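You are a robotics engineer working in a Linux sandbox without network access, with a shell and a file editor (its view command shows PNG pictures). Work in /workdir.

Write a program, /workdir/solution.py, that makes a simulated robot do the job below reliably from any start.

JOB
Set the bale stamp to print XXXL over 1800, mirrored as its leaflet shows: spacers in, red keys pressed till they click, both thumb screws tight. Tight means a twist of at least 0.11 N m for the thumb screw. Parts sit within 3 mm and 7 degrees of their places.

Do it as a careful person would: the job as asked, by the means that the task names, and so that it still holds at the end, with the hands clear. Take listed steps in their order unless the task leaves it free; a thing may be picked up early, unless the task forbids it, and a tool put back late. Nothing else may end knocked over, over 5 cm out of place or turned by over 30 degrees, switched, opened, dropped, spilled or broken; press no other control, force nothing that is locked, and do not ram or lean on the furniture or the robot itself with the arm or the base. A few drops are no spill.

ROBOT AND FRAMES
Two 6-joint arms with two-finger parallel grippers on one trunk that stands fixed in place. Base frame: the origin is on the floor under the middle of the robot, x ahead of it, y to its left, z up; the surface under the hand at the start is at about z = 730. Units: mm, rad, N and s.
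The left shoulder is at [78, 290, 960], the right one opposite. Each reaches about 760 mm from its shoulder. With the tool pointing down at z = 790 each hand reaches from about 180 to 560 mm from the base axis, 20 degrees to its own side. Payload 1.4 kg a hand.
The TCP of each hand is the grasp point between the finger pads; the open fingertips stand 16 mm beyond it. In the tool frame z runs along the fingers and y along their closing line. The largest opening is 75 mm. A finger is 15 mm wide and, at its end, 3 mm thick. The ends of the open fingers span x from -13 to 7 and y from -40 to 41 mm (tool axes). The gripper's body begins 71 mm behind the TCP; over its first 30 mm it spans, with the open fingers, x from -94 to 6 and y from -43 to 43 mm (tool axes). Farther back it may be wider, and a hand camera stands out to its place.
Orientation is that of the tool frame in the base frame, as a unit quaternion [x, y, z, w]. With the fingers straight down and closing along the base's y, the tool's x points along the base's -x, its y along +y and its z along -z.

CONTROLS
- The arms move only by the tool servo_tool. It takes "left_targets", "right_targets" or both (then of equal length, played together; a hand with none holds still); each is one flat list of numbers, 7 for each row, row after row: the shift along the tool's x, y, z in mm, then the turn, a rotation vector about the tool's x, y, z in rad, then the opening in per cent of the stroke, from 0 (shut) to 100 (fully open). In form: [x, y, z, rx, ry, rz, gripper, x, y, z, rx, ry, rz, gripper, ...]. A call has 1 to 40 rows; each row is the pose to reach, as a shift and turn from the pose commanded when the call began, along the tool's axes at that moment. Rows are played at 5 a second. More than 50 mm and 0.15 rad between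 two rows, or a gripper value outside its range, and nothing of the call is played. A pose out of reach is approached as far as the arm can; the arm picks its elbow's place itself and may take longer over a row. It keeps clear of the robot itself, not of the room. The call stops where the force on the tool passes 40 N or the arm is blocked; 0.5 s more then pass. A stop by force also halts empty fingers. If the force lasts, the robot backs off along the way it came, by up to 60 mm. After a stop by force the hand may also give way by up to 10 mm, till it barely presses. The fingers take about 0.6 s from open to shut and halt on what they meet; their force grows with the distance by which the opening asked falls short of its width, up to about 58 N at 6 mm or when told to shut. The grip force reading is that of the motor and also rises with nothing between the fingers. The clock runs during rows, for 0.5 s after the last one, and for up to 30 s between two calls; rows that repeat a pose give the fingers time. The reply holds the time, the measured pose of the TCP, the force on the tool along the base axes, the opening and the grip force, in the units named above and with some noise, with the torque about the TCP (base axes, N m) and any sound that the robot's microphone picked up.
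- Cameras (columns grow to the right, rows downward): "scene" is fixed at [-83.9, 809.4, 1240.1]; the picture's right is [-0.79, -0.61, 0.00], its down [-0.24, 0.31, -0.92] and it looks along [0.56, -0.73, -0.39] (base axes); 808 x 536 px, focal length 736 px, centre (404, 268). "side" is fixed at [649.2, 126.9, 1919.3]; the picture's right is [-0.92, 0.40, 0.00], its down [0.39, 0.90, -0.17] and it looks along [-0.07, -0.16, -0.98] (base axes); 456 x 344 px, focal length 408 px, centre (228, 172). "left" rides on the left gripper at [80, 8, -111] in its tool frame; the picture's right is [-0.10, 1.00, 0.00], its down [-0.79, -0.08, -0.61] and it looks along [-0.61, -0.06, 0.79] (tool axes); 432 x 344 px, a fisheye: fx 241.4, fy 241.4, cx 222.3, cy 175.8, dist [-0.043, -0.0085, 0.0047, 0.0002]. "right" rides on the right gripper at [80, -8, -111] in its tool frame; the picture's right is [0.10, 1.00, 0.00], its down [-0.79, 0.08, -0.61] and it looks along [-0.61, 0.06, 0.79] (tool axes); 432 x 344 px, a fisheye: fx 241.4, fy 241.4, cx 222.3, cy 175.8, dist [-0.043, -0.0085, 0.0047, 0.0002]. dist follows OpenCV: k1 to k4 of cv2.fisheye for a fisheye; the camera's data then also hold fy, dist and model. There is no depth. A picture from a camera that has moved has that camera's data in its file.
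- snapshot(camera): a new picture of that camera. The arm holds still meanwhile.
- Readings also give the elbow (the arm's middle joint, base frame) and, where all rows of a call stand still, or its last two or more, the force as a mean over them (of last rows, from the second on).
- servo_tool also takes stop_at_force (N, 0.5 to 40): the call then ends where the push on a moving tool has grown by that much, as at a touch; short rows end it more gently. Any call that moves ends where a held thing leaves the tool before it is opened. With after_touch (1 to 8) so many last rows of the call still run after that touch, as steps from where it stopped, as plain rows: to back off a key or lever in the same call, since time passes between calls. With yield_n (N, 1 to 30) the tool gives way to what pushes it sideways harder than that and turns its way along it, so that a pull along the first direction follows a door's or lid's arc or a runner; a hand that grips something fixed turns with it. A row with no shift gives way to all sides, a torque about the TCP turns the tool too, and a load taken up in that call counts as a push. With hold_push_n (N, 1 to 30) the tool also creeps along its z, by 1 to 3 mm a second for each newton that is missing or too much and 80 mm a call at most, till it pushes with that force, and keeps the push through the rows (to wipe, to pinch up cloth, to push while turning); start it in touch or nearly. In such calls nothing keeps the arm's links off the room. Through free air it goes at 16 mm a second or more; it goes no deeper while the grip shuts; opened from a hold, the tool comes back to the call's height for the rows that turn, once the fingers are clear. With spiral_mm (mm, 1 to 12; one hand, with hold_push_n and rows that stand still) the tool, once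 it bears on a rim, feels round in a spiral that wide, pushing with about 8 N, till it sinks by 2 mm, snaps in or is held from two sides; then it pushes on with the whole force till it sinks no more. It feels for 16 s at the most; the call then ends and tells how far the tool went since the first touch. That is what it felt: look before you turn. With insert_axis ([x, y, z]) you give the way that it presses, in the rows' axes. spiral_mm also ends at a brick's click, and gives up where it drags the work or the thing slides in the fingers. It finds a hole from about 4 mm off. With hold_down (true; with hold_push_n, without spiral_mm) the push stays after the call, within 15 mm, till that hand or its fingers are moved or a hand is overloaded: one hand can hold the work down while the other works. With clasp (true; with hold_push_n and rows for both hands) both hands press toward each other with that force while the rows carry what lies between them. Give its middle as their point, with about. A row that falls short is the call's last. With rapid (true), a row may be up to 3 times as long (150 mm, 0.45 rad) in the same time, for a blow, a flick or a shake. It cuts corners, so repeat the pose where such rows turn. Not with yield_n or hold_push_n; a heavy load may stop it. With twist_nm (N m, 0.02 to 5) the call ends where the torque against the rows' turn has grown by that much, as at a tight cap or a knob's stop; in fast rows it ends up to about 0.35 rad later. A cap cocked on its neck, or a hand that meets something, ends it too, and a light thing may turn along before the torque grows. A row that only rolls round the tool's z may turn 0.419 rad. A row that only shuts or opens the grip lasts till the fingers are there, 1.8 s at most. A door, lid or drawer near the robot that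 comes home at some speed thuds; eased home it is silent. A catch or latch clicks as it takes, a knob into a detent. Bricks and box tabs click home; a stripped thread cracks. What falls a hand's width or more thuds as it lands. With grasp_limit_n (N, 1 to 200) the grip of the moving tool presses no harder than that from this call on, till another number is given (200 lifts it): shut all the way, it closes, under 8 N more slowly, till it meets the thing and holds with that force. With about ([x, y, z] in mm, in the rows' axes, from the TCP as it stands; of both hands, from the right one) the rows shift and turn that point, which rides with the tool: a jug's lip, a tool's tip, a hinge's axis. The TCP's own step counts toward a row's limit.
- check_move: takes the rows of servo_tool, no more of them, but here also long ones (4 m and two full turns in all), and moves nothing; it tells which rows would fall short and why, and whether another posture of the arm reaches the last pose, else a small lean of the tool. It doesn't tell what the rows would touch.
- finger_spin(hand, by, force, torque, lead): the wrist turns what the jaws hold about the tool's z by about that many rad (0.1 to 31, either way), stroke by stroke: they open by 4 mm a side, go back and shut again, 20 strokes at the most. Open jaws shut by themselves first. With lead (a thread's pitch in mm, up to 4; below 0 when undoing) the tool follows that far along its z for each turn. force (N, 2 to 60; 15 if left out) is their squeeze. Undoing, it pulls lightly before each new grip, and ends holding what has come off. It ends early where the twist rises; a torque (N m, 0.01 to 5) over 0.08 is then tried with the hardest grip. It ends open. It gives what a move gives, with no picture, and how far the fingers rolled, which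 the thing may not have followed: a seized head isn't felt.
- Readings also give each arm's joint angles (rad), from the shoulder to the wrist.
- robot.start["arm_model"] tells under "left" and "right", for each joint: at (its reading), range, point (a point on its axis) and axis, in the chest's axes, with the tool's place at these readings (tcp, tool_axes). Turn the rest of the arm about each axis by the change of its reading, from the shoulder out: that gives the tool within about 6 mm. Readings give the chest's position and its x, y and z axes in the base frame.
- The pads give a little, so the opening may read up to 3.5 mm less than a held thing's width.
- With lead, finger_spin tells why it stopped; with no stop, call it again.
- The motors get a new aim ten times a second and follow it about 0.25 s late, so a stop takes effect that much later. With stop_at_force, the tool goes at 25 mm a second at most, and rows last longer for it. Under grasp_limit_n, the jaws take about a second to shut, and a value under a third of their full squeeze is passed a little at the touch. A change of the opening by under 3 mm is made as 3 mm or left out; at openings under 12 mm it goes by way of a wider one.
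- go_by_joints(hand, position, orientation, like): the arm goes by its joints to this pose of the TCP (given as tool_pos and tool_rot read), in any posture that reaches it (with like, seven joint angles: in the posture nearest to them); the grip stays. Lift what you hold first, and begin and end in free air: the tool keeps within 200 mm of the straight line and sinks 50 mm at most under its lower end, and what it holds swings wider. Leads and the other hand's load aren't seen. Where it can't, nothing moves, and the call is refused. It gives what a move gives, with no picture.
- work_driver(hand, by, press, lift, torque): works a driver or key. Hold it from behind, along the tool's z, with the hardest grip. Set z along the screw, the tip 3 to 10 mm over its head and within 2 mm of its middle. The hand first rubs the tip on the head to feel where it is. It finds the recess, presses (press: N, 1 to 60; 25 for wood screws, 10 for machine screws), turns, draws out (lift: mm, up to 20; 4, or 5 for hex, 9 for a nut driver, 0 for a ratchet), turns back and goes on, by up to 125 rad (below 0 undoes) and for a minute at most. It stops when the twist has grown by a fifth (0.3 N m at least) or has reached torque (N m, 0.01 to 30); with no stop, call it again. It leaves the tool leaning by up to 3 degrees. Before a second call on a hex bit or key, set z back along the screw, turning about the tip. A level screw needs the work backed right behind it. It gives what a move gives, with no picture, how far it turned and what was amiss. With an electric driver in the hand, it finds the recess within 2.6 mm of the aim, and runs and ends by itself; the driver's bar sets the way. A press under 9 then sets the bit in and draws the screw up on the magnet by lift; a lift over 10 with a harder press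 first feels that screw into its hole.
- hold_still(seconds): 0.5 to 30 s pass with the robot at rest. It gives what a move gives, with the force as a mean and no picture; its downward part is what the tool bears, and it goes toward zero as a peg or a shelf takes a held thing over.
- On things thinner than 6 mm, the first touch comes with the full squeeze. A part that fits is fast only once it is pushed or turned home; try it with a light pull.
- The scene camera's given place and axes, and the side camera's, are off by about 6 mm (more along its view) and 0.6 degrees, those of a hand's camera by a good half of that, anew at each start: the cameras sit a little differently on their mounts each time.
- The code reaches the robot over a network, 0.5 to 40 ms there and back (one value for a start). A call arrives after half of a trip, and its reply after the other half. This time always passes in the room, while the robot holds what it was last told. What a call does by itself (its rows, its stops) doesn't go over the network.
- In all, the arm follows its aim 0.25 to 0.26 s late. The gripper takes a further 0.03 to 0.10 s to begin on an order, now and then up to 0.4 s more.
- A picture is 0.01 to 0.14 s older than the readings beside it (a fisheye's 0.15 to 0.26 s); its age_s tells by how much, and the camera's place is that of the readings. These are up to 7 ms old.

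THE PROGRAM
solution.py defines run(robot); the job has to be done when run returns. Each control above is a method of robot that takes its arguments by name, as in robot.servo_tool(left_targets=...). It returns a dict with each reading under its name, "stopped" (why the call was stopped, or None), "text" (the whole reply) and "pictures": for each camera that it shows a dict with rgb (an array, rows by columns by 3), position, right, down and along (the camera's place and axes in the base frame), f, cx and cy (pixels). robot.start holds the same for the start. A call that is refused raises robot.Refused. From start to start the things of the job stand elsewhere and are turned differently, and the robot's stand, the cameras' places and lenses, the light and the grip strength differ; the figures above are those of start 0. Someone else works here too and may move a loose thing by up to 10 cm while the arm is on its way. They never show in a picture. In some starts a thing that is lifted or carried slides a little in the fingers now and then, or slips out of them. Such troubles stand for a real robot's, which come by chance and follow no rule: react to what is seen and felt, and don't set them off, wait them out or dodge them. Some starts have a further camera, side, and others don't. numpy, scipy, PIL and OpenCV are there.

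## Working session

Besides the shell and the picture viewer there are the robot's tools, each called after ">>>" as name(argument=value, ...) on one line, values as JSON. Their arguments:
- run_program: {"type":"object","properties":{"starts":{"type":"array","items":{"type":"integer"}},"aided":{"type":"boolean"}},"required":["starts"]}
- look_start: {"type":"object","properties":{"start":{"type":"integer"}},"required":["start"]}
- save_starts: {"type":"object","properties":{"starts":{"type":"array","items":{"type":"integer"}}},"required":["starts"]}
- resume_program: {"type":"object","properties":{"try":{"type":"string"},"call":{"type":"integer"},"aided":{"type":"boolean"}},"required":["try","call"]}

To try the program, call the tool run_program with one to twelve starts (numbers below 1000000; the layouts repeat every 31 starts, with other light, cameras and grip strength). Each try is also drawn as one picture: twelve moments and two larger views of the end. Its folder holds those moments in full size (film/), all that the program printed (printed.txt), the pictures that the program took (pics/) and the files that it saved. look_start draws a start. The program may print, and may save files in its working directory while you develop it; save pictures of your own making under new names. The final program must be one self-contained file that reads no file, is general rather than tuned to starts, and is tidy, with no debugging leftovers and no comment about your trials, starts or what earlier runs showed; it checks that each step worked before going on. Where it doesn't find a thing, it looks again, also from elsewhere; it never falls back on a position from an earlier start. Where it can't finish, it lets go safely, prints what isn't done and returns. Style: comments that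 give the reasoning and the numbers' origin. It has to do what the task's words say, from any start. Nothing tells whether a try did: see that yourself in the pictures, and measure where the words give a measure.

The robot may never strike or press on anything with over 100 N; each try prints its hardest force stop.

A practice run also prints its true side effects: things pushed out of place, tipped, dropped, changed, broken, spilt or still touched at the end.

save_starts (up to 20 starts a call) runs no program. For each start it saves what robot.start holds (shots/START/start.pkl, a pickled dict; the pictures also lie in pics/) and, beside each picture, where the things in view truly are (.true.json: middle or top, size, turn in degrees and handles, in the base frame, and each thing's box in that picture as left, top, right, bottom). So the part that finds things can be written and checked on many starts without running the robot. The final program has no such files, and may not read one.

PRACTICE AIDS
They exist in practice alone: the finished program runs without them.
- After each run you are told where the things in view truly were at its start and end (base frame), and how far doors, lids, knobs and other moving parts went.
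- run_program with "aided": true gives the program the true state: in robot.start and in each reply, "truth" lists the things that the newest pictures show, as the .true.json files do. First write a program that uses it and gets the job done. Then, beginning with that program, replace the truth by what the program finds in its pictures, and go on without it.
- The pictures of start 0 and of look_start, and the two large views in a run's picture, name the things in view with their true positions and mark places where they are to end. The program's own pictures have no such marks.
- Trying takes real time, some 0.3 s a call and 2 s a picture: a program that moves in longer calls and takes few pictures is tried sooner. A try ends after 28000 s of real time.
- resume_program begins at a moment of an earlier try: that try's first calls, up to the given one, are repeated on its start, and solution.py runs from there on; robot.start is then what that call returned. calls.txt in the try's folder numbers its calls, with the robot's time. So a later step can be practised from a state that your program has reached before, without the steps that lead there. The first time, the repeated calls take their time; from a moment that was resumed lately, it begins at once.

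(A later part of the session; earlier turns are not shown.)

View /workdir/v/a.png

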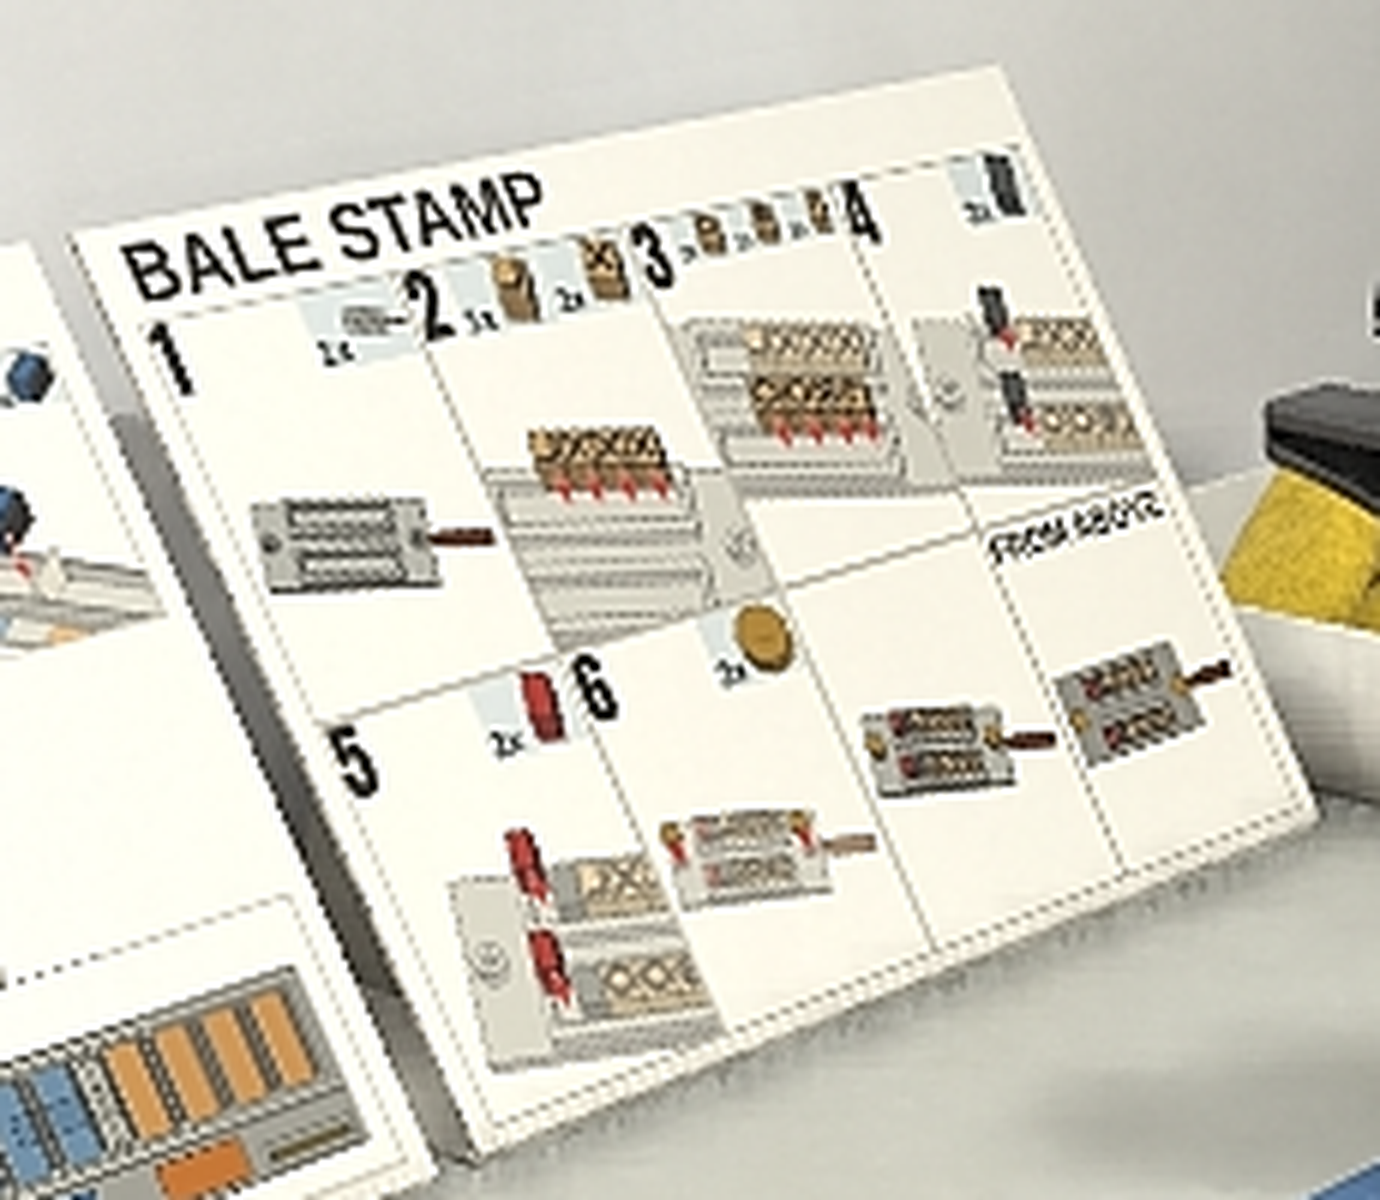

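View /workdir/v/b.png

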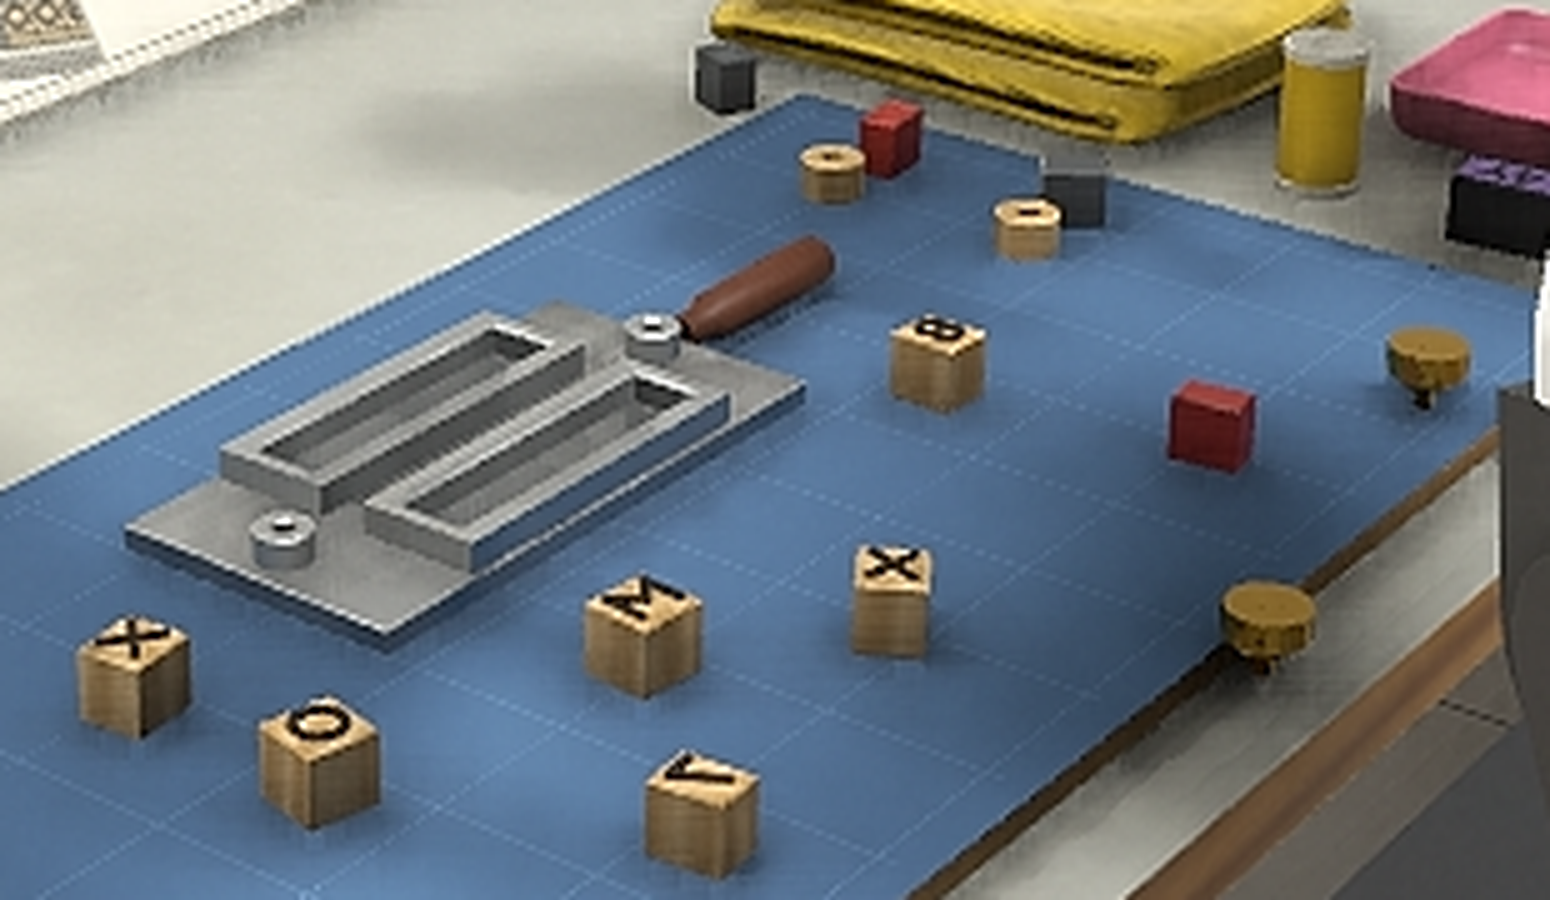

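View /workdir/v/m0.png

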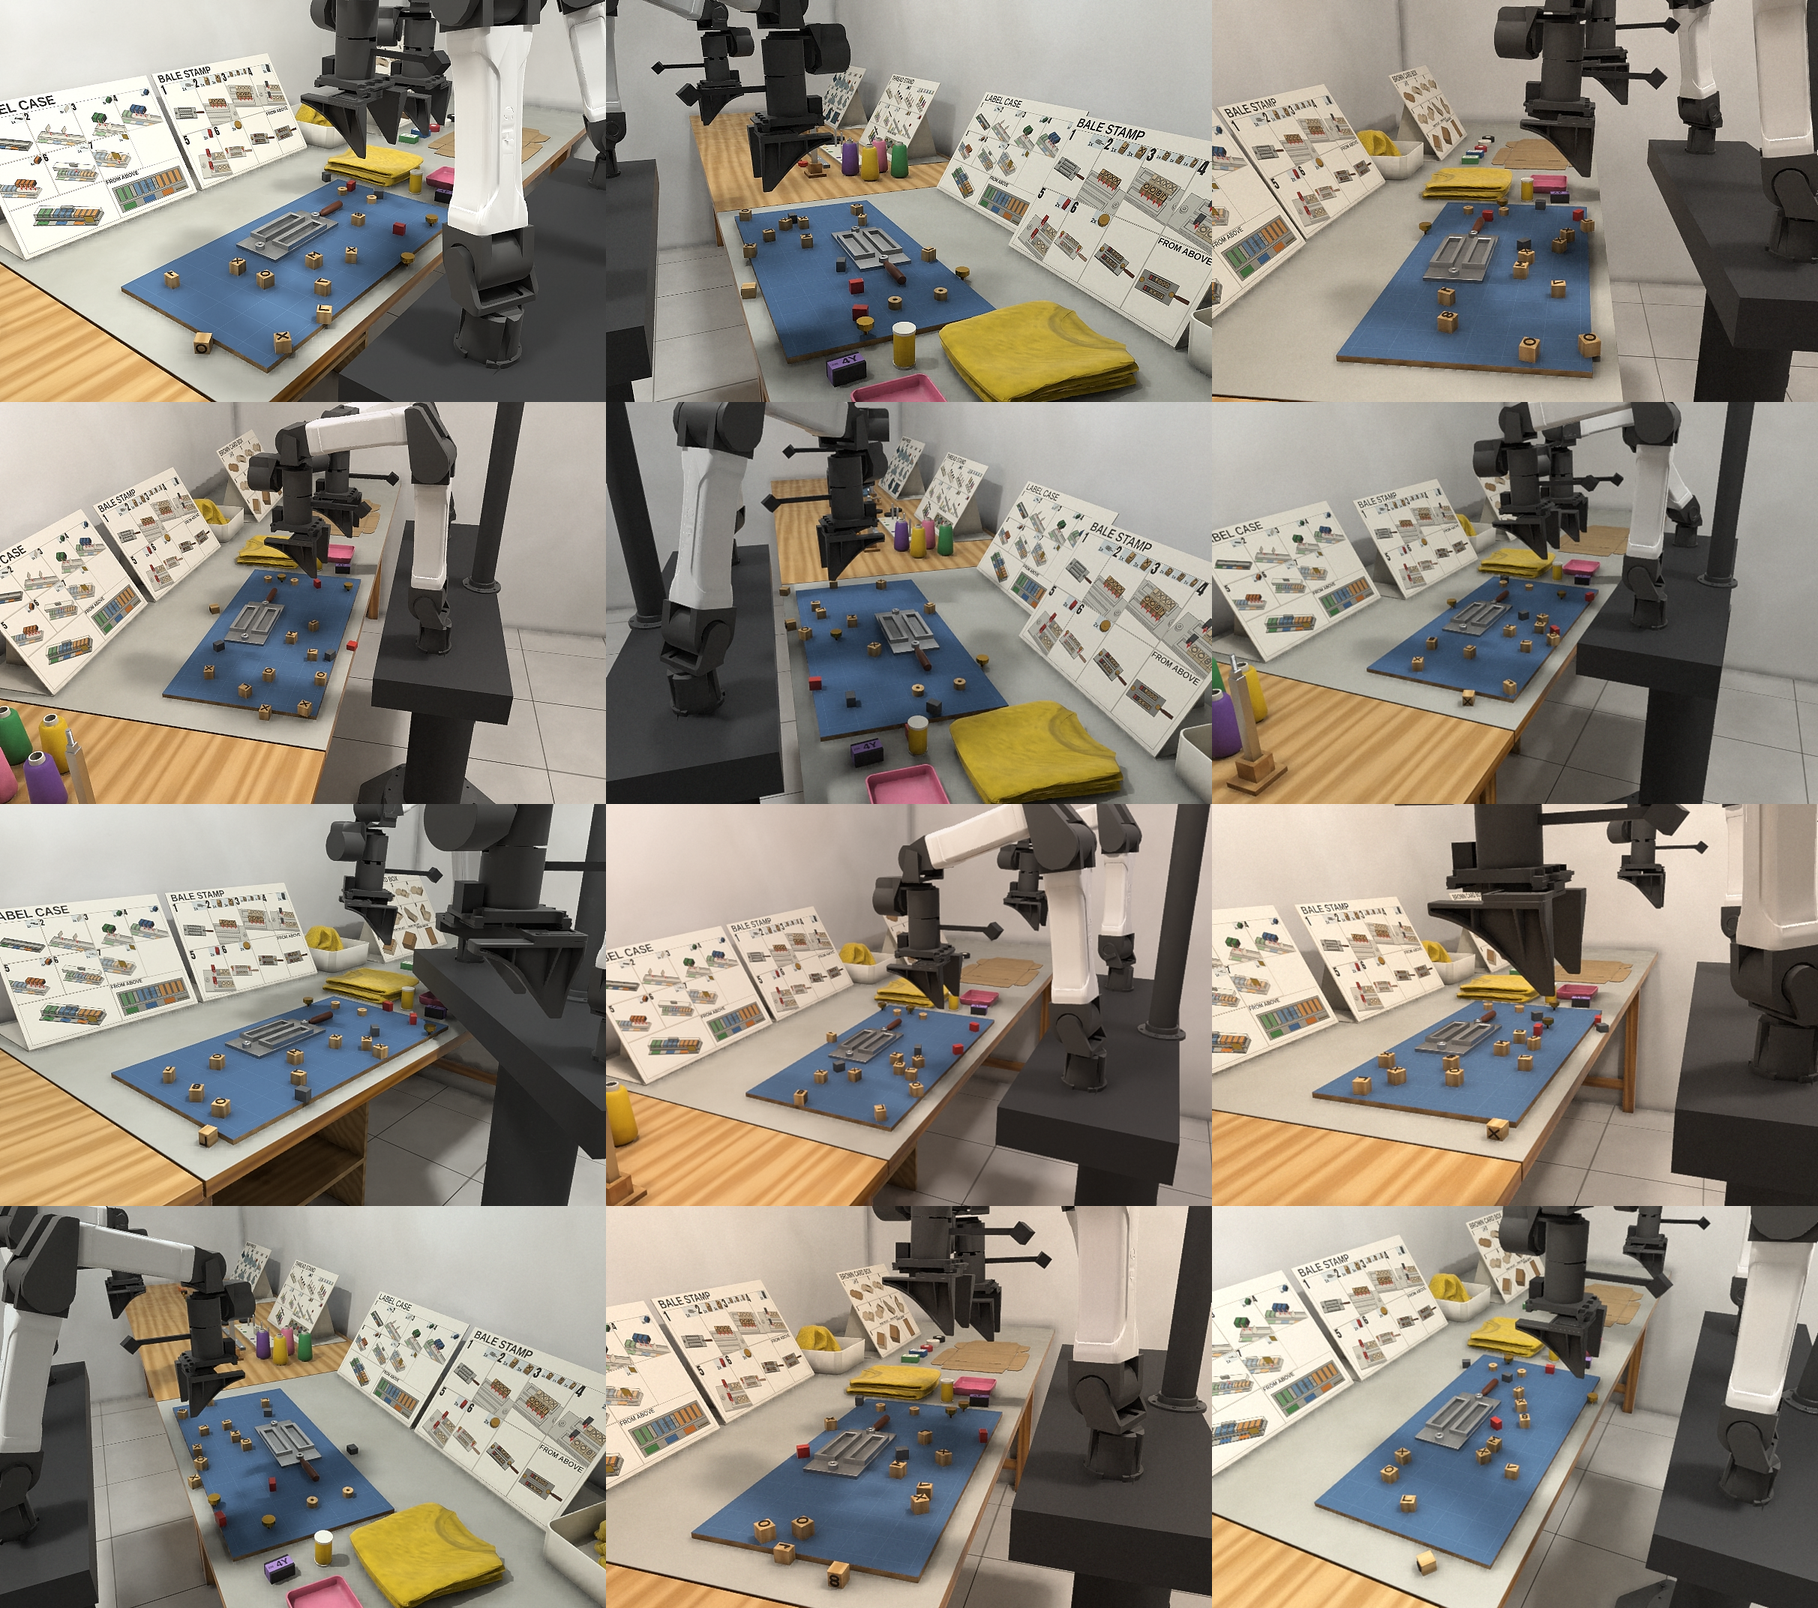

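```bash
cd /workdir; cat > tr.py <<'E'
import json,glob,os
def truth(s):
    out=[]
    for f in glob.glob(f'/workdir/shots/{s}/pics/*.true.json'):
        for t in json.load(open(f))['things']:
            if not any(t['name']==o['name'] and t.get('centre')==o.get('centre') for o in out): out.append(t)
    return out
E
python3 -c "
from tr import *
import collections
names=collections.Counter()
for s in range(31):
    T=truth(s)
    for t in T: names[(t['name'],tuple(t['size']))]+=1
    print(s,len(T),[(t['name'].replace(' type','').replace('figure ','').replace('letter ',''),[int(v) for v in t['centre']],t['tilt']) for t in T if (t['tilt']>3 or t['foot_top_z'][0]<738) and 'spare' not in t['name']])
print(names)
print(set(k for s in range(31) for t in truth(s) for k in t))
"
```

```text
0 16 [('nought', [426, 388, 741], 90), ('spacer block', [679, -261, 741], 90), ('thumb screw', [311, -5, 741], 0)]
1 16 [('eight', [299, -144, 740], 90), ('thumb screw', [659, -232, 741], 0), ('thread reel', [465, -430, 757], 0)]
2 16 []
3 16 [('x', [370, 433, 742], 0), ('eight', [628, 48, 740], 90), ('locking key', [241, 145, 737], 90)]
4 16 [('x', [191, 372, 740], 90), ('eight', [196, 155, 741], 90), ('locking key', [363, -298, 741], 90), ('thumb screw', [562, -122, 741], 0), ('blue work board', [385, 50, 742], 0)]
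5 16 [('x', [348, 501, 741], 90)]
6 16 [('l', [630, 274, 741], 90), ('blue work board', [484, -60, 742], 0), ('thread reel', [201, -315, 757], 0)]
7 16 []
8 16 [('x', [385, 300, 740], 90), ('spacer block', [343, -225, 738], 90), ('locking key', [361, -266, 741], 0), ('small square tray', [470, -540, 741], 0)]
9 16 [('x', [355, -121, 742], 0), ('spacer block', [732, -138, 738], 90), ('blue work board', [535, -50, 742], 0)]
10 16 [('one', [448, 428, 742], 0), ('eight', [363, 448, 741], 90)]
11 16 [('spacer block', [714, -97, 740], 0), ('nought', [456, 504, 741], 90), ('thumb screw', [359, -50, 741], 0), ('small square tray', [470, -340, 741], 0)]
12 16 []
13 0 []
14 16 [('nought', [200, 38, 741], 90), ('spacer block', [193, -100, 738], 90)]
15 16 [('x', [351, 110, 742], 0), ('one', [432, 383, 737], 90), ('locking key', [717, 14, 737], 90), ('small square tray', [470, -440, 741], 0)]
16 16 [('locking key', [671, -69, 737], 90), ('thumb screw', [666, -217, 742], 90)]
17 16 [('l', [318, 451, 741], 90), ('spacer block', [192, 66, 741], 90), ('eight', [190, 277, 740], 90), ('locking key', [192, -78, 741], 90), ('locking key', [206, 10, 741], 0), ('thumb screw', [561, -26, 741], 0)]
18 16 [('x', [398, 437, 741], 90), ('nought', [361, 441, 741], 90), ('thumb screw', [610, -46, 738], 52)]
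19 16 [('x', [295, 340, 741], 90), ('small square tray', [420, -390, 741], 0)]
20 16 [('l', [260, 149, 742], 0), ('blue work board', [435, -50, 742], 0)]
21 16 [('x', [563, 340, 741], 90), ('spacer block', [669, -37, 738], 90), ('eight', [441, 341, 740], 90), ('nought', [497, 356, 741], 90), ('nought', [290, -12, 742], 180), ('locking key', [678, -157, 737], 90)]
22 16 [('nought', [406, 245, 741], 90), ('blue work board', [485, -100, 742], 0)]
23 16 [('x', [523, 409, 742], 180), ('one', [296, 139, 741], 90)]
24 16 [('locking key', [623, -114, 741], 90)]
25 16 [('x', [195, 365, 740], 90), ('l', [296, 448, 739], 90), ('blue work board', [385, 100, 742], 0)]
26 16 [('spacer block', [290, 158, 738], 90), ('eight', [300, -107, 740], 90), ('thumb screw', [662, -147, 741], 0), ('thread reel', [465, -330, 757], 0)]
27 16 [('spacer block', [242, -237, 741], 90), ('blue work board', [435, -50, 742], 0)]
28 16 [('x', [196, 110, 741], 90), ('thumb screw', [593, -202, 741], 180), ('blue work board', [385, -50, 742], 0)]
29 16 [('x', [368, 351, 740], 90), ('x', [412, 341, 740], 90)]
30 16 [('thread reel', [465, -230, 757], 0)]
Counter({('letter x type', (20.0, 22.0, 24.0)): 90, ('spacer block', (16.0, 22.0, 21.0)): 60, ('figure nought type', (22.0, 22.0, 24.0)): 60, ('locking key', (14.0, 22.0, 22.0)): 60, ('thumb screw', (25.0, 25.0, 22.0)): 60, ('letter l type', (18.0, 22.0, 24.0)): 30, ('figure one type', (15.0, 22.0, 24.0)): 30, ('figure eight type', (20.0, 22.0, 24.0)): 30, ('figure seven type', (17.0, 22.0, 24.0)): 18, ('letter m type', (23.0, 22.0, 24.0)): 16, ('spare label bundle', (28.0, 45.0, 24.0)): 9, ('blue work board', (640.0, 330.0, 24.0)): 8, ('thread reel', (31.0, 31.0, 55.0)): 4, ('small square tray', (110.0, 100.0, 22.0)): 4, ('stamp type holder', (278.0, 100.0, 18.0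)): 1})
{'centre', 'box', 'foot_top_z', 'name', 'size', 'yaw', 'tilt'}
```

```bash
cd /workdir; python3 -c "
from tr import *
import numpy as np
for s in range(39):
    for t in truth(s):
        if t['name'] in('blue work board','stamp type holder'): print(s,t)
import matplotlib
" ; python3 -c "
from tr import *
import numpy as np, cv2
img=np.full((1000,1500,3),255,np.uint8)
def P(x,y): return (int(800-y*1.4),int(1100-x*1.4))
for s in range(31):
    for t in truth(s):
        n=t['name']
        c=(0,120,200) if 'type' in n and 'holder' not in n else (80,80,80) if 'spacer' in n else (0,0,255) if 'key' in n else (0,200,200) if 'screw' in n else None
        if c is None: continue
        cv2.circle(img,P(*t['centre'][:2]),6,c,-1 if t['tilt']<5 else 2)
for y in (300,-300):
    cv2.circle(img,P(60,y),5,(0,0,0),-1)
    for r in (150,500,600): cv2.circle(img,P(60,y),int(r*1.4),(0,0,0),1)
for x in range(100,800,100): cv2.putText(img,str(x),P(x,560),0,.5,(0,0,0))
for y in range(-400,600,100): cv2.putText(img,str(y),P(760,y),0,.5,(0,0,0))
cv2.imwrite('v/a.png',img)
for s in (0,31,1,32):
    print(s,[(t['name'][:10],t['centre'],t['yaw'],t['tilt']) for t in truth(s)][:7])
"; pip list 2>/dev/null | head -50; which gcc g++ cc
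```

```text
4 {'name': 'blue work board', 'centre': [385.0, 50.0, 742.0], 'size': [640.0, 330.0, 24.0], 'yaw': -90.0, 'tilt': 0, 'foot_top_z': [730.0, 754.0], 'box': [70, 62, 309, 232]}
6 {'name': 'blue work board', 'centre': [484.0, -60.0, 742.0], 'size': [640.0, 330.0, 24.0], 'yaw': -135.0, 'tilt': 0, 'foot_top_z': [730.0, 754.0], 'box': [105, 130, 280, 282]}
9 {'name': 'blue work board', 'centre': [535.0, -50.0, 742.0], 'size': [640.0, 330.0, 24.0], 'yaw': -90.0, 'tilt': 0, 'foot_top_z': [730.0, 754.0], 'box': [101, 116, 274, 328]}
20 {'name': 'blue work board', 'centre': [435.0, -50.0, 742.0], 'size': [640.0, 330.0, 24.0], 'yaw': -90.0, 'tilt': 0, 'foot_top_z': [730.0, 754.0], 'box': [148, 122, 365, 329]}
20 {'name': 'stamp type holder', 'centre': [495.0, -89.0, 749.0], 'size': [278.0, 100.0, 18.0], 'yaw': -90.0, 'tilt': 0, 'foot_top_z': [740.0, 758.0], 'box': [187, 160, 251, 240]}
22 {'name': 'blue work board', 'centre': [485.0, -100.0, 742.0], 'size': [640.0, 330.0, 24.0], 'yaw': -90.0, 'tilt': 0, 'foot_top_z': [730.0, 754.0], 'box': [160, 128, 386, 314]}
25 {'name': 'blue work board', 'centre': [385.0, 100.0, 742.0], 'size': [640.0, 330.0, 24.0], 'yaw': -90.0, 'tilt': 0, 'foot_top_z': [730.0, 754.0], 'box': [117, 134, 340, 299]}
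27 {'name': 'blue work board', 'centre': [435.0, -50.0, 742.0], 'size': [640.0, 330.0, 24.0], 'yaw': -90.0, 'tilt': 0, 'foot_top_z': [730.0, 754.0], 'box': [79, 117, 280, 344]}
28 {'name': 'blue work board', 'centre': [385.0, -50.0, 742.0], 'size': [640.0, 330.0, 24.0], 'yaw': -90.0, 'tilt': 0, 'foot_top_z': [730.0, 754.0], 'box': [105, 91, 323, 236]}
32 {'name': 'blue work board', 'centre': [485.0, -50.0, 742.0], 'size': [640.0, 330.0, 24.0], 'yaw': -90.0, 'tilt': 0, 'foot_top_z': [730.0, 754.0], 'box': [124, 86, 335, 233]}
0 [('letter x t', [393.0, 57.0, 752.0], 30.0, 0), ('letter x t', [329.0, 327.0, 752.0], -40.0, 0), ('letter x t', [527.0, 214.0, 752.0], 6.0, 0), ('letter l t', [323.0, 236.0, 752.0], 121.0, 0), ('spacer blo', [506.0, -226.0, 750.0], 126.0, 0), ('figure one', [583.0, 314.0, 752.0], -96.0, 0), ('figure eig', [466.0, -79.0, 752.0], 87.0, 0)]
31 [('letter x t', [393.0, 57.0, 752.0], 30.0, 0), ('letter x t', [329.0, 327.0, 752.0], -40.0, 0), ('letter x t', [527.0, 214.0, 752.0], 6.0, 0), ('letter l t', [323.0, 236.0, 752.0], 121.0, 0), ('spacer blo', [506.0, -226.0, 750.0], 126.0, 0), ('figure one', [583.0, 314.0, 752.0], -96.0, 0), ('figure eig', [466.0, -79.0, 752.0], 87.0, 0)]
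1 [('letter x t', [453.0, 126.0, 752.0], 180.0, 0), ('letter x t', [415.0, 132.0, 752.0], -46.0, 0), ('letter x t', [323.0, 7.0, 752.0], 71.0, 0), ('letter l t', [633.0, -145.0, 752.0], -67.0, 0), ('spacer blo', [438.0, 170.0, 750.0], -179.0, 0), ('figure one', [580.0, 94.0, 752.0], -33.0, 0), ('figure eig', [299.0, -144.0, 740.0], -81.0, 90)]
32 [('letter x t', [453.0, 126.0, 752.0], 180.0, 0), ('letter x t', [415.0, 132.0, 752.0], -46.0, 0), ('letter x t', [323.0, 7.0, 752.0], 71.0, 0), ('letter l t', [633.0, -145.0, 752.0], -67.0, 0), ('spacer blo', [438.0, 170.0, 750.0], -179.0, 0), ('figure one', [580.0, 94.0, 752.0], -33.0, 0), ('figure eig', [299.0, -144.0, 740.0], -81.0, 90)]Traceback (most recent call last):
  File "<string>", line 7, in <module>
    import matplotlib
ModuleNotFoundError: No module named 'matplotlib'
which: no gcc in (/usr/local/sbin:/usr/local/bin:/usr/sbin:/usr/bin:/sbin:/bin)
which: no g++ in (/usr/local/sbin:/usr/local/bin:/usr/sbin:/usr/bin:/sbin:/bin)
which: no cc in (/usr/local/sbin:/usr/local/bin:/usr/sbin:/usr/bin:/sbin:/bin)
```

View /workdir/v/a.png

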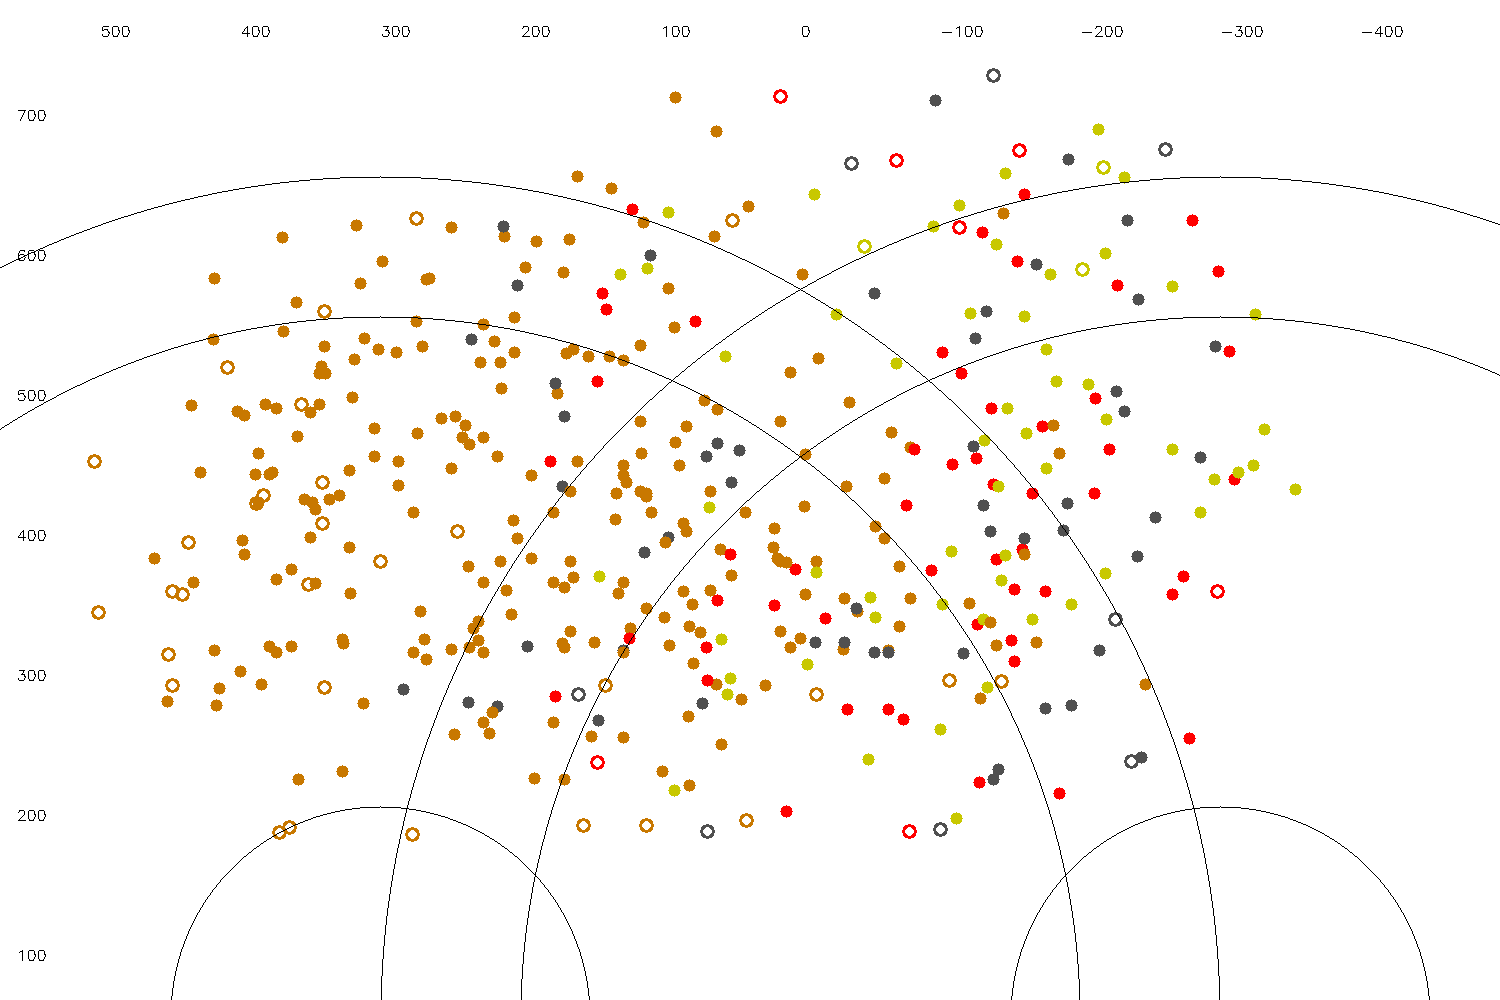

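```bash
cd /workdir; cat > solution.py <<'E'
import numpy as np, os, time
from scipy.spatial.transform import Rotation as Rot
def down(yaw=0,pitch=0):
    R0=np.array([[-1,0,0],[0,1,0],[0,0,-1.]])
    return Rot.from_euler('z',yaw,degrees=True).as_matrix()@Rot.from_euler('y',-pitch,degrees=True).as_matrix()@R0
def run(robot):
    def go(h,p,R):
        t=time.time()
        try:
            r=robot.go_by_joints(hand=h,position=list(map(float,p)),orientation=Rot.from_matrix(R).as_quat().tolist())
        except robot.Refused as e:
            print('refused',e); return
        print('go',h,p,'->',r[h+'_tool_pos'],np.degrees((Rot.from_quat(r[h+'_tool_rot'])*Rot.from_matrix(R).inv()).as_rotvec()).round(2),r['stopped'],r['time_s'],r[h+'_contact_force'],round(time.time()-t,2))
        return r
    def snap(c):
        t=time.time(); r=robot.snapshot(camera=c); print('snap',list(r['pictures']),r['time_s'],round(time.time()-t,2)); return r
    r=go('left',[480,100,850],down(0,10)); print(r['text']); print(r.keys())
    r=snap('left'); print(r['text']); print(r.keys()); print([t['name'] for t in r['truth']])
    go('left',[540,70,800],down(0,25)); snap('left')
    t=time.time()
    r=robot.servo_tool(left_targets=[0,0,0,0,0,0,40]); print(r['text'],list(r['pictures']),time.time()-t)
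    snap('left'); snap('scene')
    r=robot.servo_tool(left_targets=[0,0,0,0,0,0,0]); snap('left')
    r=robot.check_move(left_targets=[0,0,-10,0,0,0,0,-500,0,-10,0,0,0,0]); print(r)
    r=robot.servo_tool(left_targets=[0,0,-40,0,0,0,100])
    go('left',[520,70,810],down(-90,10)); snap('left')
    go('left',[400,300,900],down(0,0)); snap('left')
    go('right',[650,-130,900],down(10,55)); snap('right');snap('scene')
    go('right',[760,-100,940],down(10,90)); snap('right');snap('scene')
E
```

```text
(no output)
```

>>> run_program(starts=[0], aided=true)

```text
start 0: the program crashed; ended at 1 s after 2 calls; force stops 0; side effects: none; picture: runs/003_start0/film.png
truly, at the start (base frame, mm): letter x type middle [393.0, 57.0, 752.0], turned 30.0 degrees; letter x type middle [329.0, 327.0, 752.0], turned -40.0 degrees; letter x type middle [527.0, 214.0, 752.0], turned 6.0 degrees; letter l type middle [323.0, 236.0, 752.0], turned 121.0 degrees; spacer block middle [506.0, -226.0, 750.0], turned 126.0 degrees; figure one type middle [583.0, 314.0, 752.0], turned -96.0 degrees; figure eight type middle [466.0, -79.0, 752.0], turned 87.0 degrees; figure nought type middle [460.0, 216.0, 752.0], turned -13.0 degrees; figure nought type middle [426.0, 388.0, 741.0], turned -176.0 degrees; spacer block middle [679.0, -261.0, 741.0], turned -114.0 degrees; locking key middle [378.0, -94.0, 751.0], turned 99.0 degrees; locking key middle [582.0, -227.0, 751.0], turned 5.0 degrees; thumb screw middle [311.0, -5.0, 741.0], turned -100.0 degrees; thumb screw middle [343.0, -166.0, 751.0], turned -167.0 degrees; figure seven type middle [370.0, 176.0, 752.0], turned -85.0 degrees; spare label bundle middle [385.0, -328.0, 742.0], turned -84.0 degrees
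truly, at the end (base frame, mm): letter x type middle [393.0, 57.0, 752.0], turned 30.0 degrees; letter x type middle [329.0, 327.0, 752.0], turned -40.0 degrees; letter x type middle [527.0, 214.0, 752.0], turned 6.0 degrees; letter l type middle [323.0, 236.0, 752.0], turned 121.0 degrees; spacer block middle [506.0, -226.0, 750.0], turned 126.0 degrees; figure one type middle [583.0, 314.0, 752.0], turned -96.0 degrees; figure eight type middle [466.0, -79.0, 752.0], turned 87.0 degrees; figure nought type middle [460.0, 216.0, 752.0], turned -13.0 degrees; figure nought type middle [426.0, 388.0, 741.0], turned -176.0 degrees; spacer block middle [679.0, -261.0, 741.0], turned -114.0 degrees; locking key middle [378.0, -94.0, 751.0], turned 99.0 degrees; locking key middle [582.0, -227.0, 751.0], turned 5.0 degrees; thumb screw middle [311.0, -5.0, 741.0], turned -100.0 degrees; thumb screw middle [343.0, -166.0, 751.0], turned -167.0 degrees; letter m type middle [435.0, 114.0, 752.0], turned -95.0 degrees; blue work board middle [485.0, 50.0, 742.0], turned -90.0 degrees
go left [480, 100, 850] -> [474.5, 100.1, 851.8] [-0.17  1.28  0.68] None 1.2 [-1.4, 0.7, -0.3] 0.62
time_s: 1.2
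left_tool_pos: [474.5, 100.1, 851.8]
left_tool_rot: [-0.006, 0.997, -0.001, 0.076]
left_contact_force: [-1.4, 0.7, -0.3]
left_ft_torque: [-0.02, 0.04, 0.0]
left_gripper_width: 75.1
left_finger_force: 0.1
left_joint angles: [0.431, 0.841, 0.0, 1.127, 1.033, 1.634, 0.44]
left_elbow: [257.0, 208.8, 1136.0]
right_tool_pos: [358.2, -166.3, 957.7]
right_tool_rot: [-0.003, 1.0, 0.004, 0.002]
right_contact_force: [-0.6, -0.3, 0.2]
right_ft_torque: [0.0, -0.01, -0.02]
right_gripper_width: 75.1
right_finger_force: 0.1
right_joint angles: [0.37, 0.363, 0.0, 1.482, 1.29, 1.564, 0.363]
right_elbow: [166.1, -258.9, 1207.1]
chest position: [0.1, 0.0, 960.0]
chest axes: [[1.0, 0.0, 0.0], [0.0, 1.0, 0.0], [0.0, 0.0, 1.0]]
dict_keys(['stopped', 'text', 'time_s', 'left_tool_pos', 'left_tool_rot', 'left_contact_force', 'left_ft_torque', 'left_gripper_width', 'left_finger_force', 'left_joint angles', 'left_elbow', 'right_tool_pos', 'right_tool_rot', 'right_contact_force', 'right_ft_torque', 'right_gripper_width', 'right_finger_force', 'right_joint angles', 'right_elbow', 'chest position', 'chest axes', 'truth', 'pictures'])
Traceback (most recent call last):
  File "solution.py", line 18, in run
    r=snap('left'); print(r['text']); print(r.keys()); print([t['name'] for t in r['truth']])
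  File "solution.py", line 16, in snap
    t=time.time(); r=robot.snapshot(camera=c); print('snap',list(r['pictures']),r['time_s'],round(time.time()-t,2)); return r
                                                                                ~^^^^^^^^^^
KeyError: 'time_s'
```

```bash
cd /workdir; sed -i "s/list(r\['pictures'\]),r\['time_s'\],/list(r['pictures']),/" solution.py
```

```text
(no output)
```

>>> run_program(starts=[0], aided=true)

```text
start 0: the program ran to its end; ended at 10 s after 21 calls; force stops 0; side effects: none; picture: runs/004_start0/film.png
truly, at the start (base frame, mm): letter x type middle [393.0, 57.0, 752.0], turned 30.0 degrees; letter x type middle [329.0, 327.0, 752.0], turned -40.0 degrees; letter x type middle [527.0, 214.0, 752.0], turned 6.0 degrees; letter l type middle [323.0, 236.0, 752.0], turned 121.0 degrees; spacer block middle [506.0, -226.0, 750.0], turned 126.0 degrees; figure one type middle [583.0, 314.0, 752.0], turned -96.0 degrees; figure eight type middle [466.0, -79.0, 752.0], turned 87.0 degrees; figure nought type middle [460.0, 216.0, 752.0], turned -13.0 degrees; figure nought type middle [426.0, 388.0, 741.0], turned -176.0 degrees; spacer block middle [679.0, -261.0, 741.0], turned -114.0 degrees; locking key middle [378.0, -94.0, 751.0], turned 99.0 degrees; locking key middle [582.0, -227.0, 751.0], turned 5.0 degrees; thumb screw middle [311.0, -5.0, 741.0], turned -100.0 degrees; thumb screw middle [343.0, -166.0, 751.0], turned -167.0 degrees; figure seven type middle [370.0, 176.0, 752.0], turned -85.0 degrees; spare label bundle middle [385.0, -328.0, 742.0], turned -84.0 degrees
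truly, at the end (base frame, mm): letter x type middle [393.0, 57.0, 752.0], turned 30.0 degrees; letter x type middle [329.0, 327.0, 752.0], turned -40.0 degrees; letter x type middle [527.0, 214.0, 752.0], turned 6.0 degrees; letter l type middle [323.0, 236.0, 752.0], turned 121.0 degrees; spacer block middle [506.0, -226.0, 750.0], turned 126.0 degrees; figure one type middle [583.0, 314.0, 752.0], turned -96.0 degrees; figure eight type middle [466.0, -79.0, 752.0], turned 87.0 degrees; figure nought type middle [460.0, 216.0, 752.0], turned -13.0 degrees; figure nought type middle [426.0, 388.0, 741.0], turned -176.0 degrees; spacer block middle [679.0, -261.0, 741.0], turned -114.0 degrees; locking key middle [378.0, -94.0, 751.0], turned 99.0 degrees; locking key middle [582.0, -227.0, 751.0], turned 5.0 degrees; thumb screw middle [311.0, -5.0, 741.0], turned -100.0 degrees; thumb screw middle [343.0, -166.0, 751.0], turned -167.0 degrees; figure seven type middle [370.0, 176.0, 752.0], turned -85.0 degrees; letter m type middle [435.0, 114.0, 752.0], turned -95.0 degrees
'size': [20.0, 22.0, 24.0], 'yaw': 6.0, 'tilt': 0, 'foot_top_z': [740.0, 764.0]}, {'name': 'letter l type', 'centre': [323.0, 236.0, 752.0], 'size': [18.0, 22.0, 24.0], 'yaw': 121.0, 'tilt': 0, 'foot_top_z': [740.0, 764.0]}, {'name': 'spacer block', 'centre': [506.0, -226.0, 750.0], 'size': [16.0, 22.0, 21.0], 'yaw': 126.0, 'tilt': 0, 'foot_top_z': [740.0, 761.0]}, {'name': 'figure one type', 'centre': [583.0, 314.0, 752.0], 'size': [15.0, 22.0, 24.0], 'yaw': -96.0, 'tilt': 0, 'foot_top_z': [740.0, 764.0]}, {'name': 'figure eight type', 'centre': [466.0, -79.0, 752.0], 'size': [20.0, 22.0, 24.0], 'yaw': 87.0, 'tilt': 0, 'foot_top_z': [740.0, 764.0]}, {'name': 'figure nought type', 'centre': [460.0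, 216.0, 752.0], 'size': [22.0, 22.0, 24.0], 'yaw': -13.0, 'tilt': 0, 'foot_top_z': [740.0, 764.0]}, {'name': 'figure nought type', 'centre': [426.0, 388.0, 741.0], 'size': [22.0, 22.0, 24.0], 'yaw': -176.0, 'tilt': 90, 'foot_top_z': [730.0, 751.0]}, {'name': 'spacer block', 'centre': [679.0, -261.0, 741.0], 'size': [16.0, 22.0, 21.0], 'yaw': -114.0, 'tilt': 90, 'foot_top_z': [730.0, 752.0]}, {'name': 'locking key', 'centre': [378.0, -94.0, 751.0], 'size': [14.0, 22.0, 22.0], 'yaw': 99.0, 'tilt': 0, 'foot_top_z': [740.0, 761.0]}, {'name': 'locking key', 'centre': [582.0, -227.0, 751.0], 'size': [14.0, 22.0, 22.0], 'yaw': 5.0, 'tilt': 0, 'foot_top_z': [740.0, 761.0]}, {'name': 'thumb screw', 'centre': [311.0, -5.0, 741.0], 'size': [25.0, 25.0, 22.0], 'yaw': -100.0, 'tilt': 0, 'foot_top_z': [730.0, 752.0]}, {'name': 'thumb screw', 'centre': [343.0, -166.0, 751.0], 'size': [25.0, 25.0, 22.0], 'yaw': -167.0, 'tilt': 0, 'foot_top_z': [740.0, 762.0]}, {'name': 'stamp type holder', 'centre': [545.0, 11.0, 749.0], 'size': [278.0, 100.0, 18.0], 'yaw': -90.0, 'tilt': 0, 'foot_top_z': [740.0, 758.0]}, {'name': 'blue work board', 'centre': [485.0, 50.0, 742.0], 'size': [640.0, 330.0, 24.0], 'yaw': -90.0, 'tilt': 0, 'foot_top_z': [730.0, 754.0]}], 'pictures': {}}
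go left [520, 70, 810] -> [524.2, 69.7, 812.0] [ 0.1  -1.32  3.53] None 6.8 [-2.8, 1.7, 0.2] 0.52
snap ['left'] 0.73
go left [400, 300, 900] -> [397.3, 300.3, 899.9] [-0.46  0.8  -2.41] None 8.1 [1.8, 1.2, 1.4] 0.56
snap ['left'] 0.71
go right [650, -130, 900] -> [638.1, -130.3, 892.0] [ 0.08  3.73 -0.08] None 9.3 [-2.1, -1.0, 0.9] 0.49
snap ['right'] 0.69
snap ['scene'] 0.46
go right [760, -100, 940] -> [755.0, -99.5, 925.1] [-0.6   4.1   0.48] None 10.2 [-2.4, -0.2, 0.8] 0.44
snap ['right'] 0.42
snap ['scene'] 0.45
```

```bash
cd /workdir; ls runs/004_start0 runs/004_start0/*/; cut -c1-600 runs/004_start0/printed.txt | grep -v -E "^(left|right|chest)"; cat runs/004_start0/calls.txt | cut -c1-200 | head -8
cat > mont.py <<'E'
import sys,glob
from PIL import Image, ImageDraw
def mont(files,out,cols=3,scale=1.5,crop=None):
    ims=[Image.open(f).convert('RGB') for f in files]
    if crop: ims=[i.crop(crop) for i in ims]
    w=int(max(i.width for i in ims)*scale);h=int(max(i.height for i in ims)*scale)
    M=Image.new('RGB',(w*cols,h*((len(ims)+cols-1)//cols)))
    for j,(f,i) in enumerate(zip(files,ims)):
        i=i.resize((int(i.width*scale),int(i.height*scale)),Image.LANCZOS)
        ImageDraw.Draw(i).text((3,3),f.split('/')[-1],fill=(255,255,0))
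        M.paste(i,((j%cols)*w,(j//cols)*h))
    M.save(out)
if __name__=='__main__':
    mont(sys.argv[3:],'/workdir/v/a.png',int(sys.argv[1]),float(sys.argv[2]))
E
python3 mont.py 3 1.5 runs/004_start0/pics/*_{left,right}.png
```

```text
runs/004_start0:
calls.txt
film
film.png
pics
printed.txt
solution.py

runs/004_start0/film/:
00_0s.png
01_0s.png
02_3s.png
03_3s.png
04_9s.png
05_9s.png
06_9s.png
07_9s.png
08_10s.png
09_10s.png
10_10s.png
11_10s.png

runs/004_start0/pics/:
000_left.json
000_left.png
000_right.json
000_right.png
000_scene.json
000_scene.png
000_side.json
000_side.png
002_left.json
002_left.png
004_left.json
004_left.png
006_left.json
006_left.png
007_scene.json
007_scene.png
009_left.json
009_left.png
013_left.json
013_left.png
015_left.json
015_left.png
018_right.json
018_right.png
019_scene.json
019_scene.png
021_right.json
021_right.png
022_scene.json
022_scene.png
go left [480, 100, 850] -> [474.5, 100.1, 851.8] [-0.17  1.28  0.68] None 1.2 [-1.4, 0.7, -0.3] 0.59
time_s: 1.2
dict_keys(['stopped', 'text', 'time_s', 'left_tool_pos', 'left_tool_rot', 'left_contact_force', 'left_ft_torque', 'left_gripper_width', 'left_finger_force', 'left_joint angles', 'left_elbow', 'right_tool_pos', 'right_tool_rot', 'right_contact_force', 'right_ft_torque', 'right_gripper_width', 'right_finger_force', 'right_joint angles', 'right_elbow', 'chest position', 'chest axes', 'truth', 'pictures'])
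snap ['left'] 0.67
taken
dict_keys(['stopped', 'text', 'taken', 'truth', 'pictures'])
['letter x type', 'letter x type', 'letter x type', 'letter l type', 'spacer block', 'figure one type', 'figure eight type', 'figure nought type', 'figure nought type', 'spacer block', 'locking key', 'locking key', 'thumb screw', 'thumb screw', 'letter m type', 'blue work board']
go left [540, 70, 800] -> [529.6, 71.6, 799.9] [-0.09  2.63 -0.14] None 2.0 [-2.4, 0.7, -0.3] 0.37
snap ['left'] 0.46
time_s: 3.4
snap ['left'] 0.47
snap ['scene'] 0.49
snap ['left'] 0.45
{'stopped': None, 'text': "left hand would fall short: row 2 (row 2: the arm can't take that pose from this posture; short by 436.0 mm and 0.0 rad; no clear posture reaches the last pose from here)", 'left hand would fall short': "row 2 (row 2: the arm can't take that pose from this posture; short by 436.0 mm and 0.0 rad; no clear posture reaches the last pose from here)", 'truth': [{'name': 'letter x type', 'centre': [393.0, 57.0, 752.0], 'size': [20.0, 22.0, 24.0], 'yaw': 30.0, 'tilt': 0, 'foot_top_z': [740.0, 764.0]}, {'name': 'letter x type', 'centre': [329.0, 327.0, 752.0], 'size': [20.0,
go left [520, 70, 810] -> [524.2, 69.7, 812.0] [ 0.1  -1.32  3.53] None 6.8 [-2.8, 1.7, 0.2] 0.52
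snap ['left'] 0.73
go left [400, 300, 900] -> [397.3, 300.3, 899.9] [-0.46  0.8  -2.41] None 8.1 [1.8, 1.2, 1.4] 0.56
snap ['left'] 0.71
go right [650, -130, 900] -> [638.1, -130.3, 892.0] [ 0.08  3.73 -0.08] None 9.3 [-2.1, -1.0, 0.9] 0.49
snap ['right'] 0.69
snap ['scene'] 0.46
go right [760, -100, 940] -> [755.0, -99.5, 925.1] [-0.6   4.1   0.48] None 10.2 [-2.4, -0.2, 0.8] 0.44
snap ['right'] 0.42
snap ['scene'] 0.45
1 1.2 s go_by_joints
2 1.2 s snapshot
3 2.0 s go_by_joints
4 2.0 s snapshot
5 3.4 s servo_tool
6 3.4 s snapshot
7 3.4 s snapshot
8 4.3 s servo_tool
```

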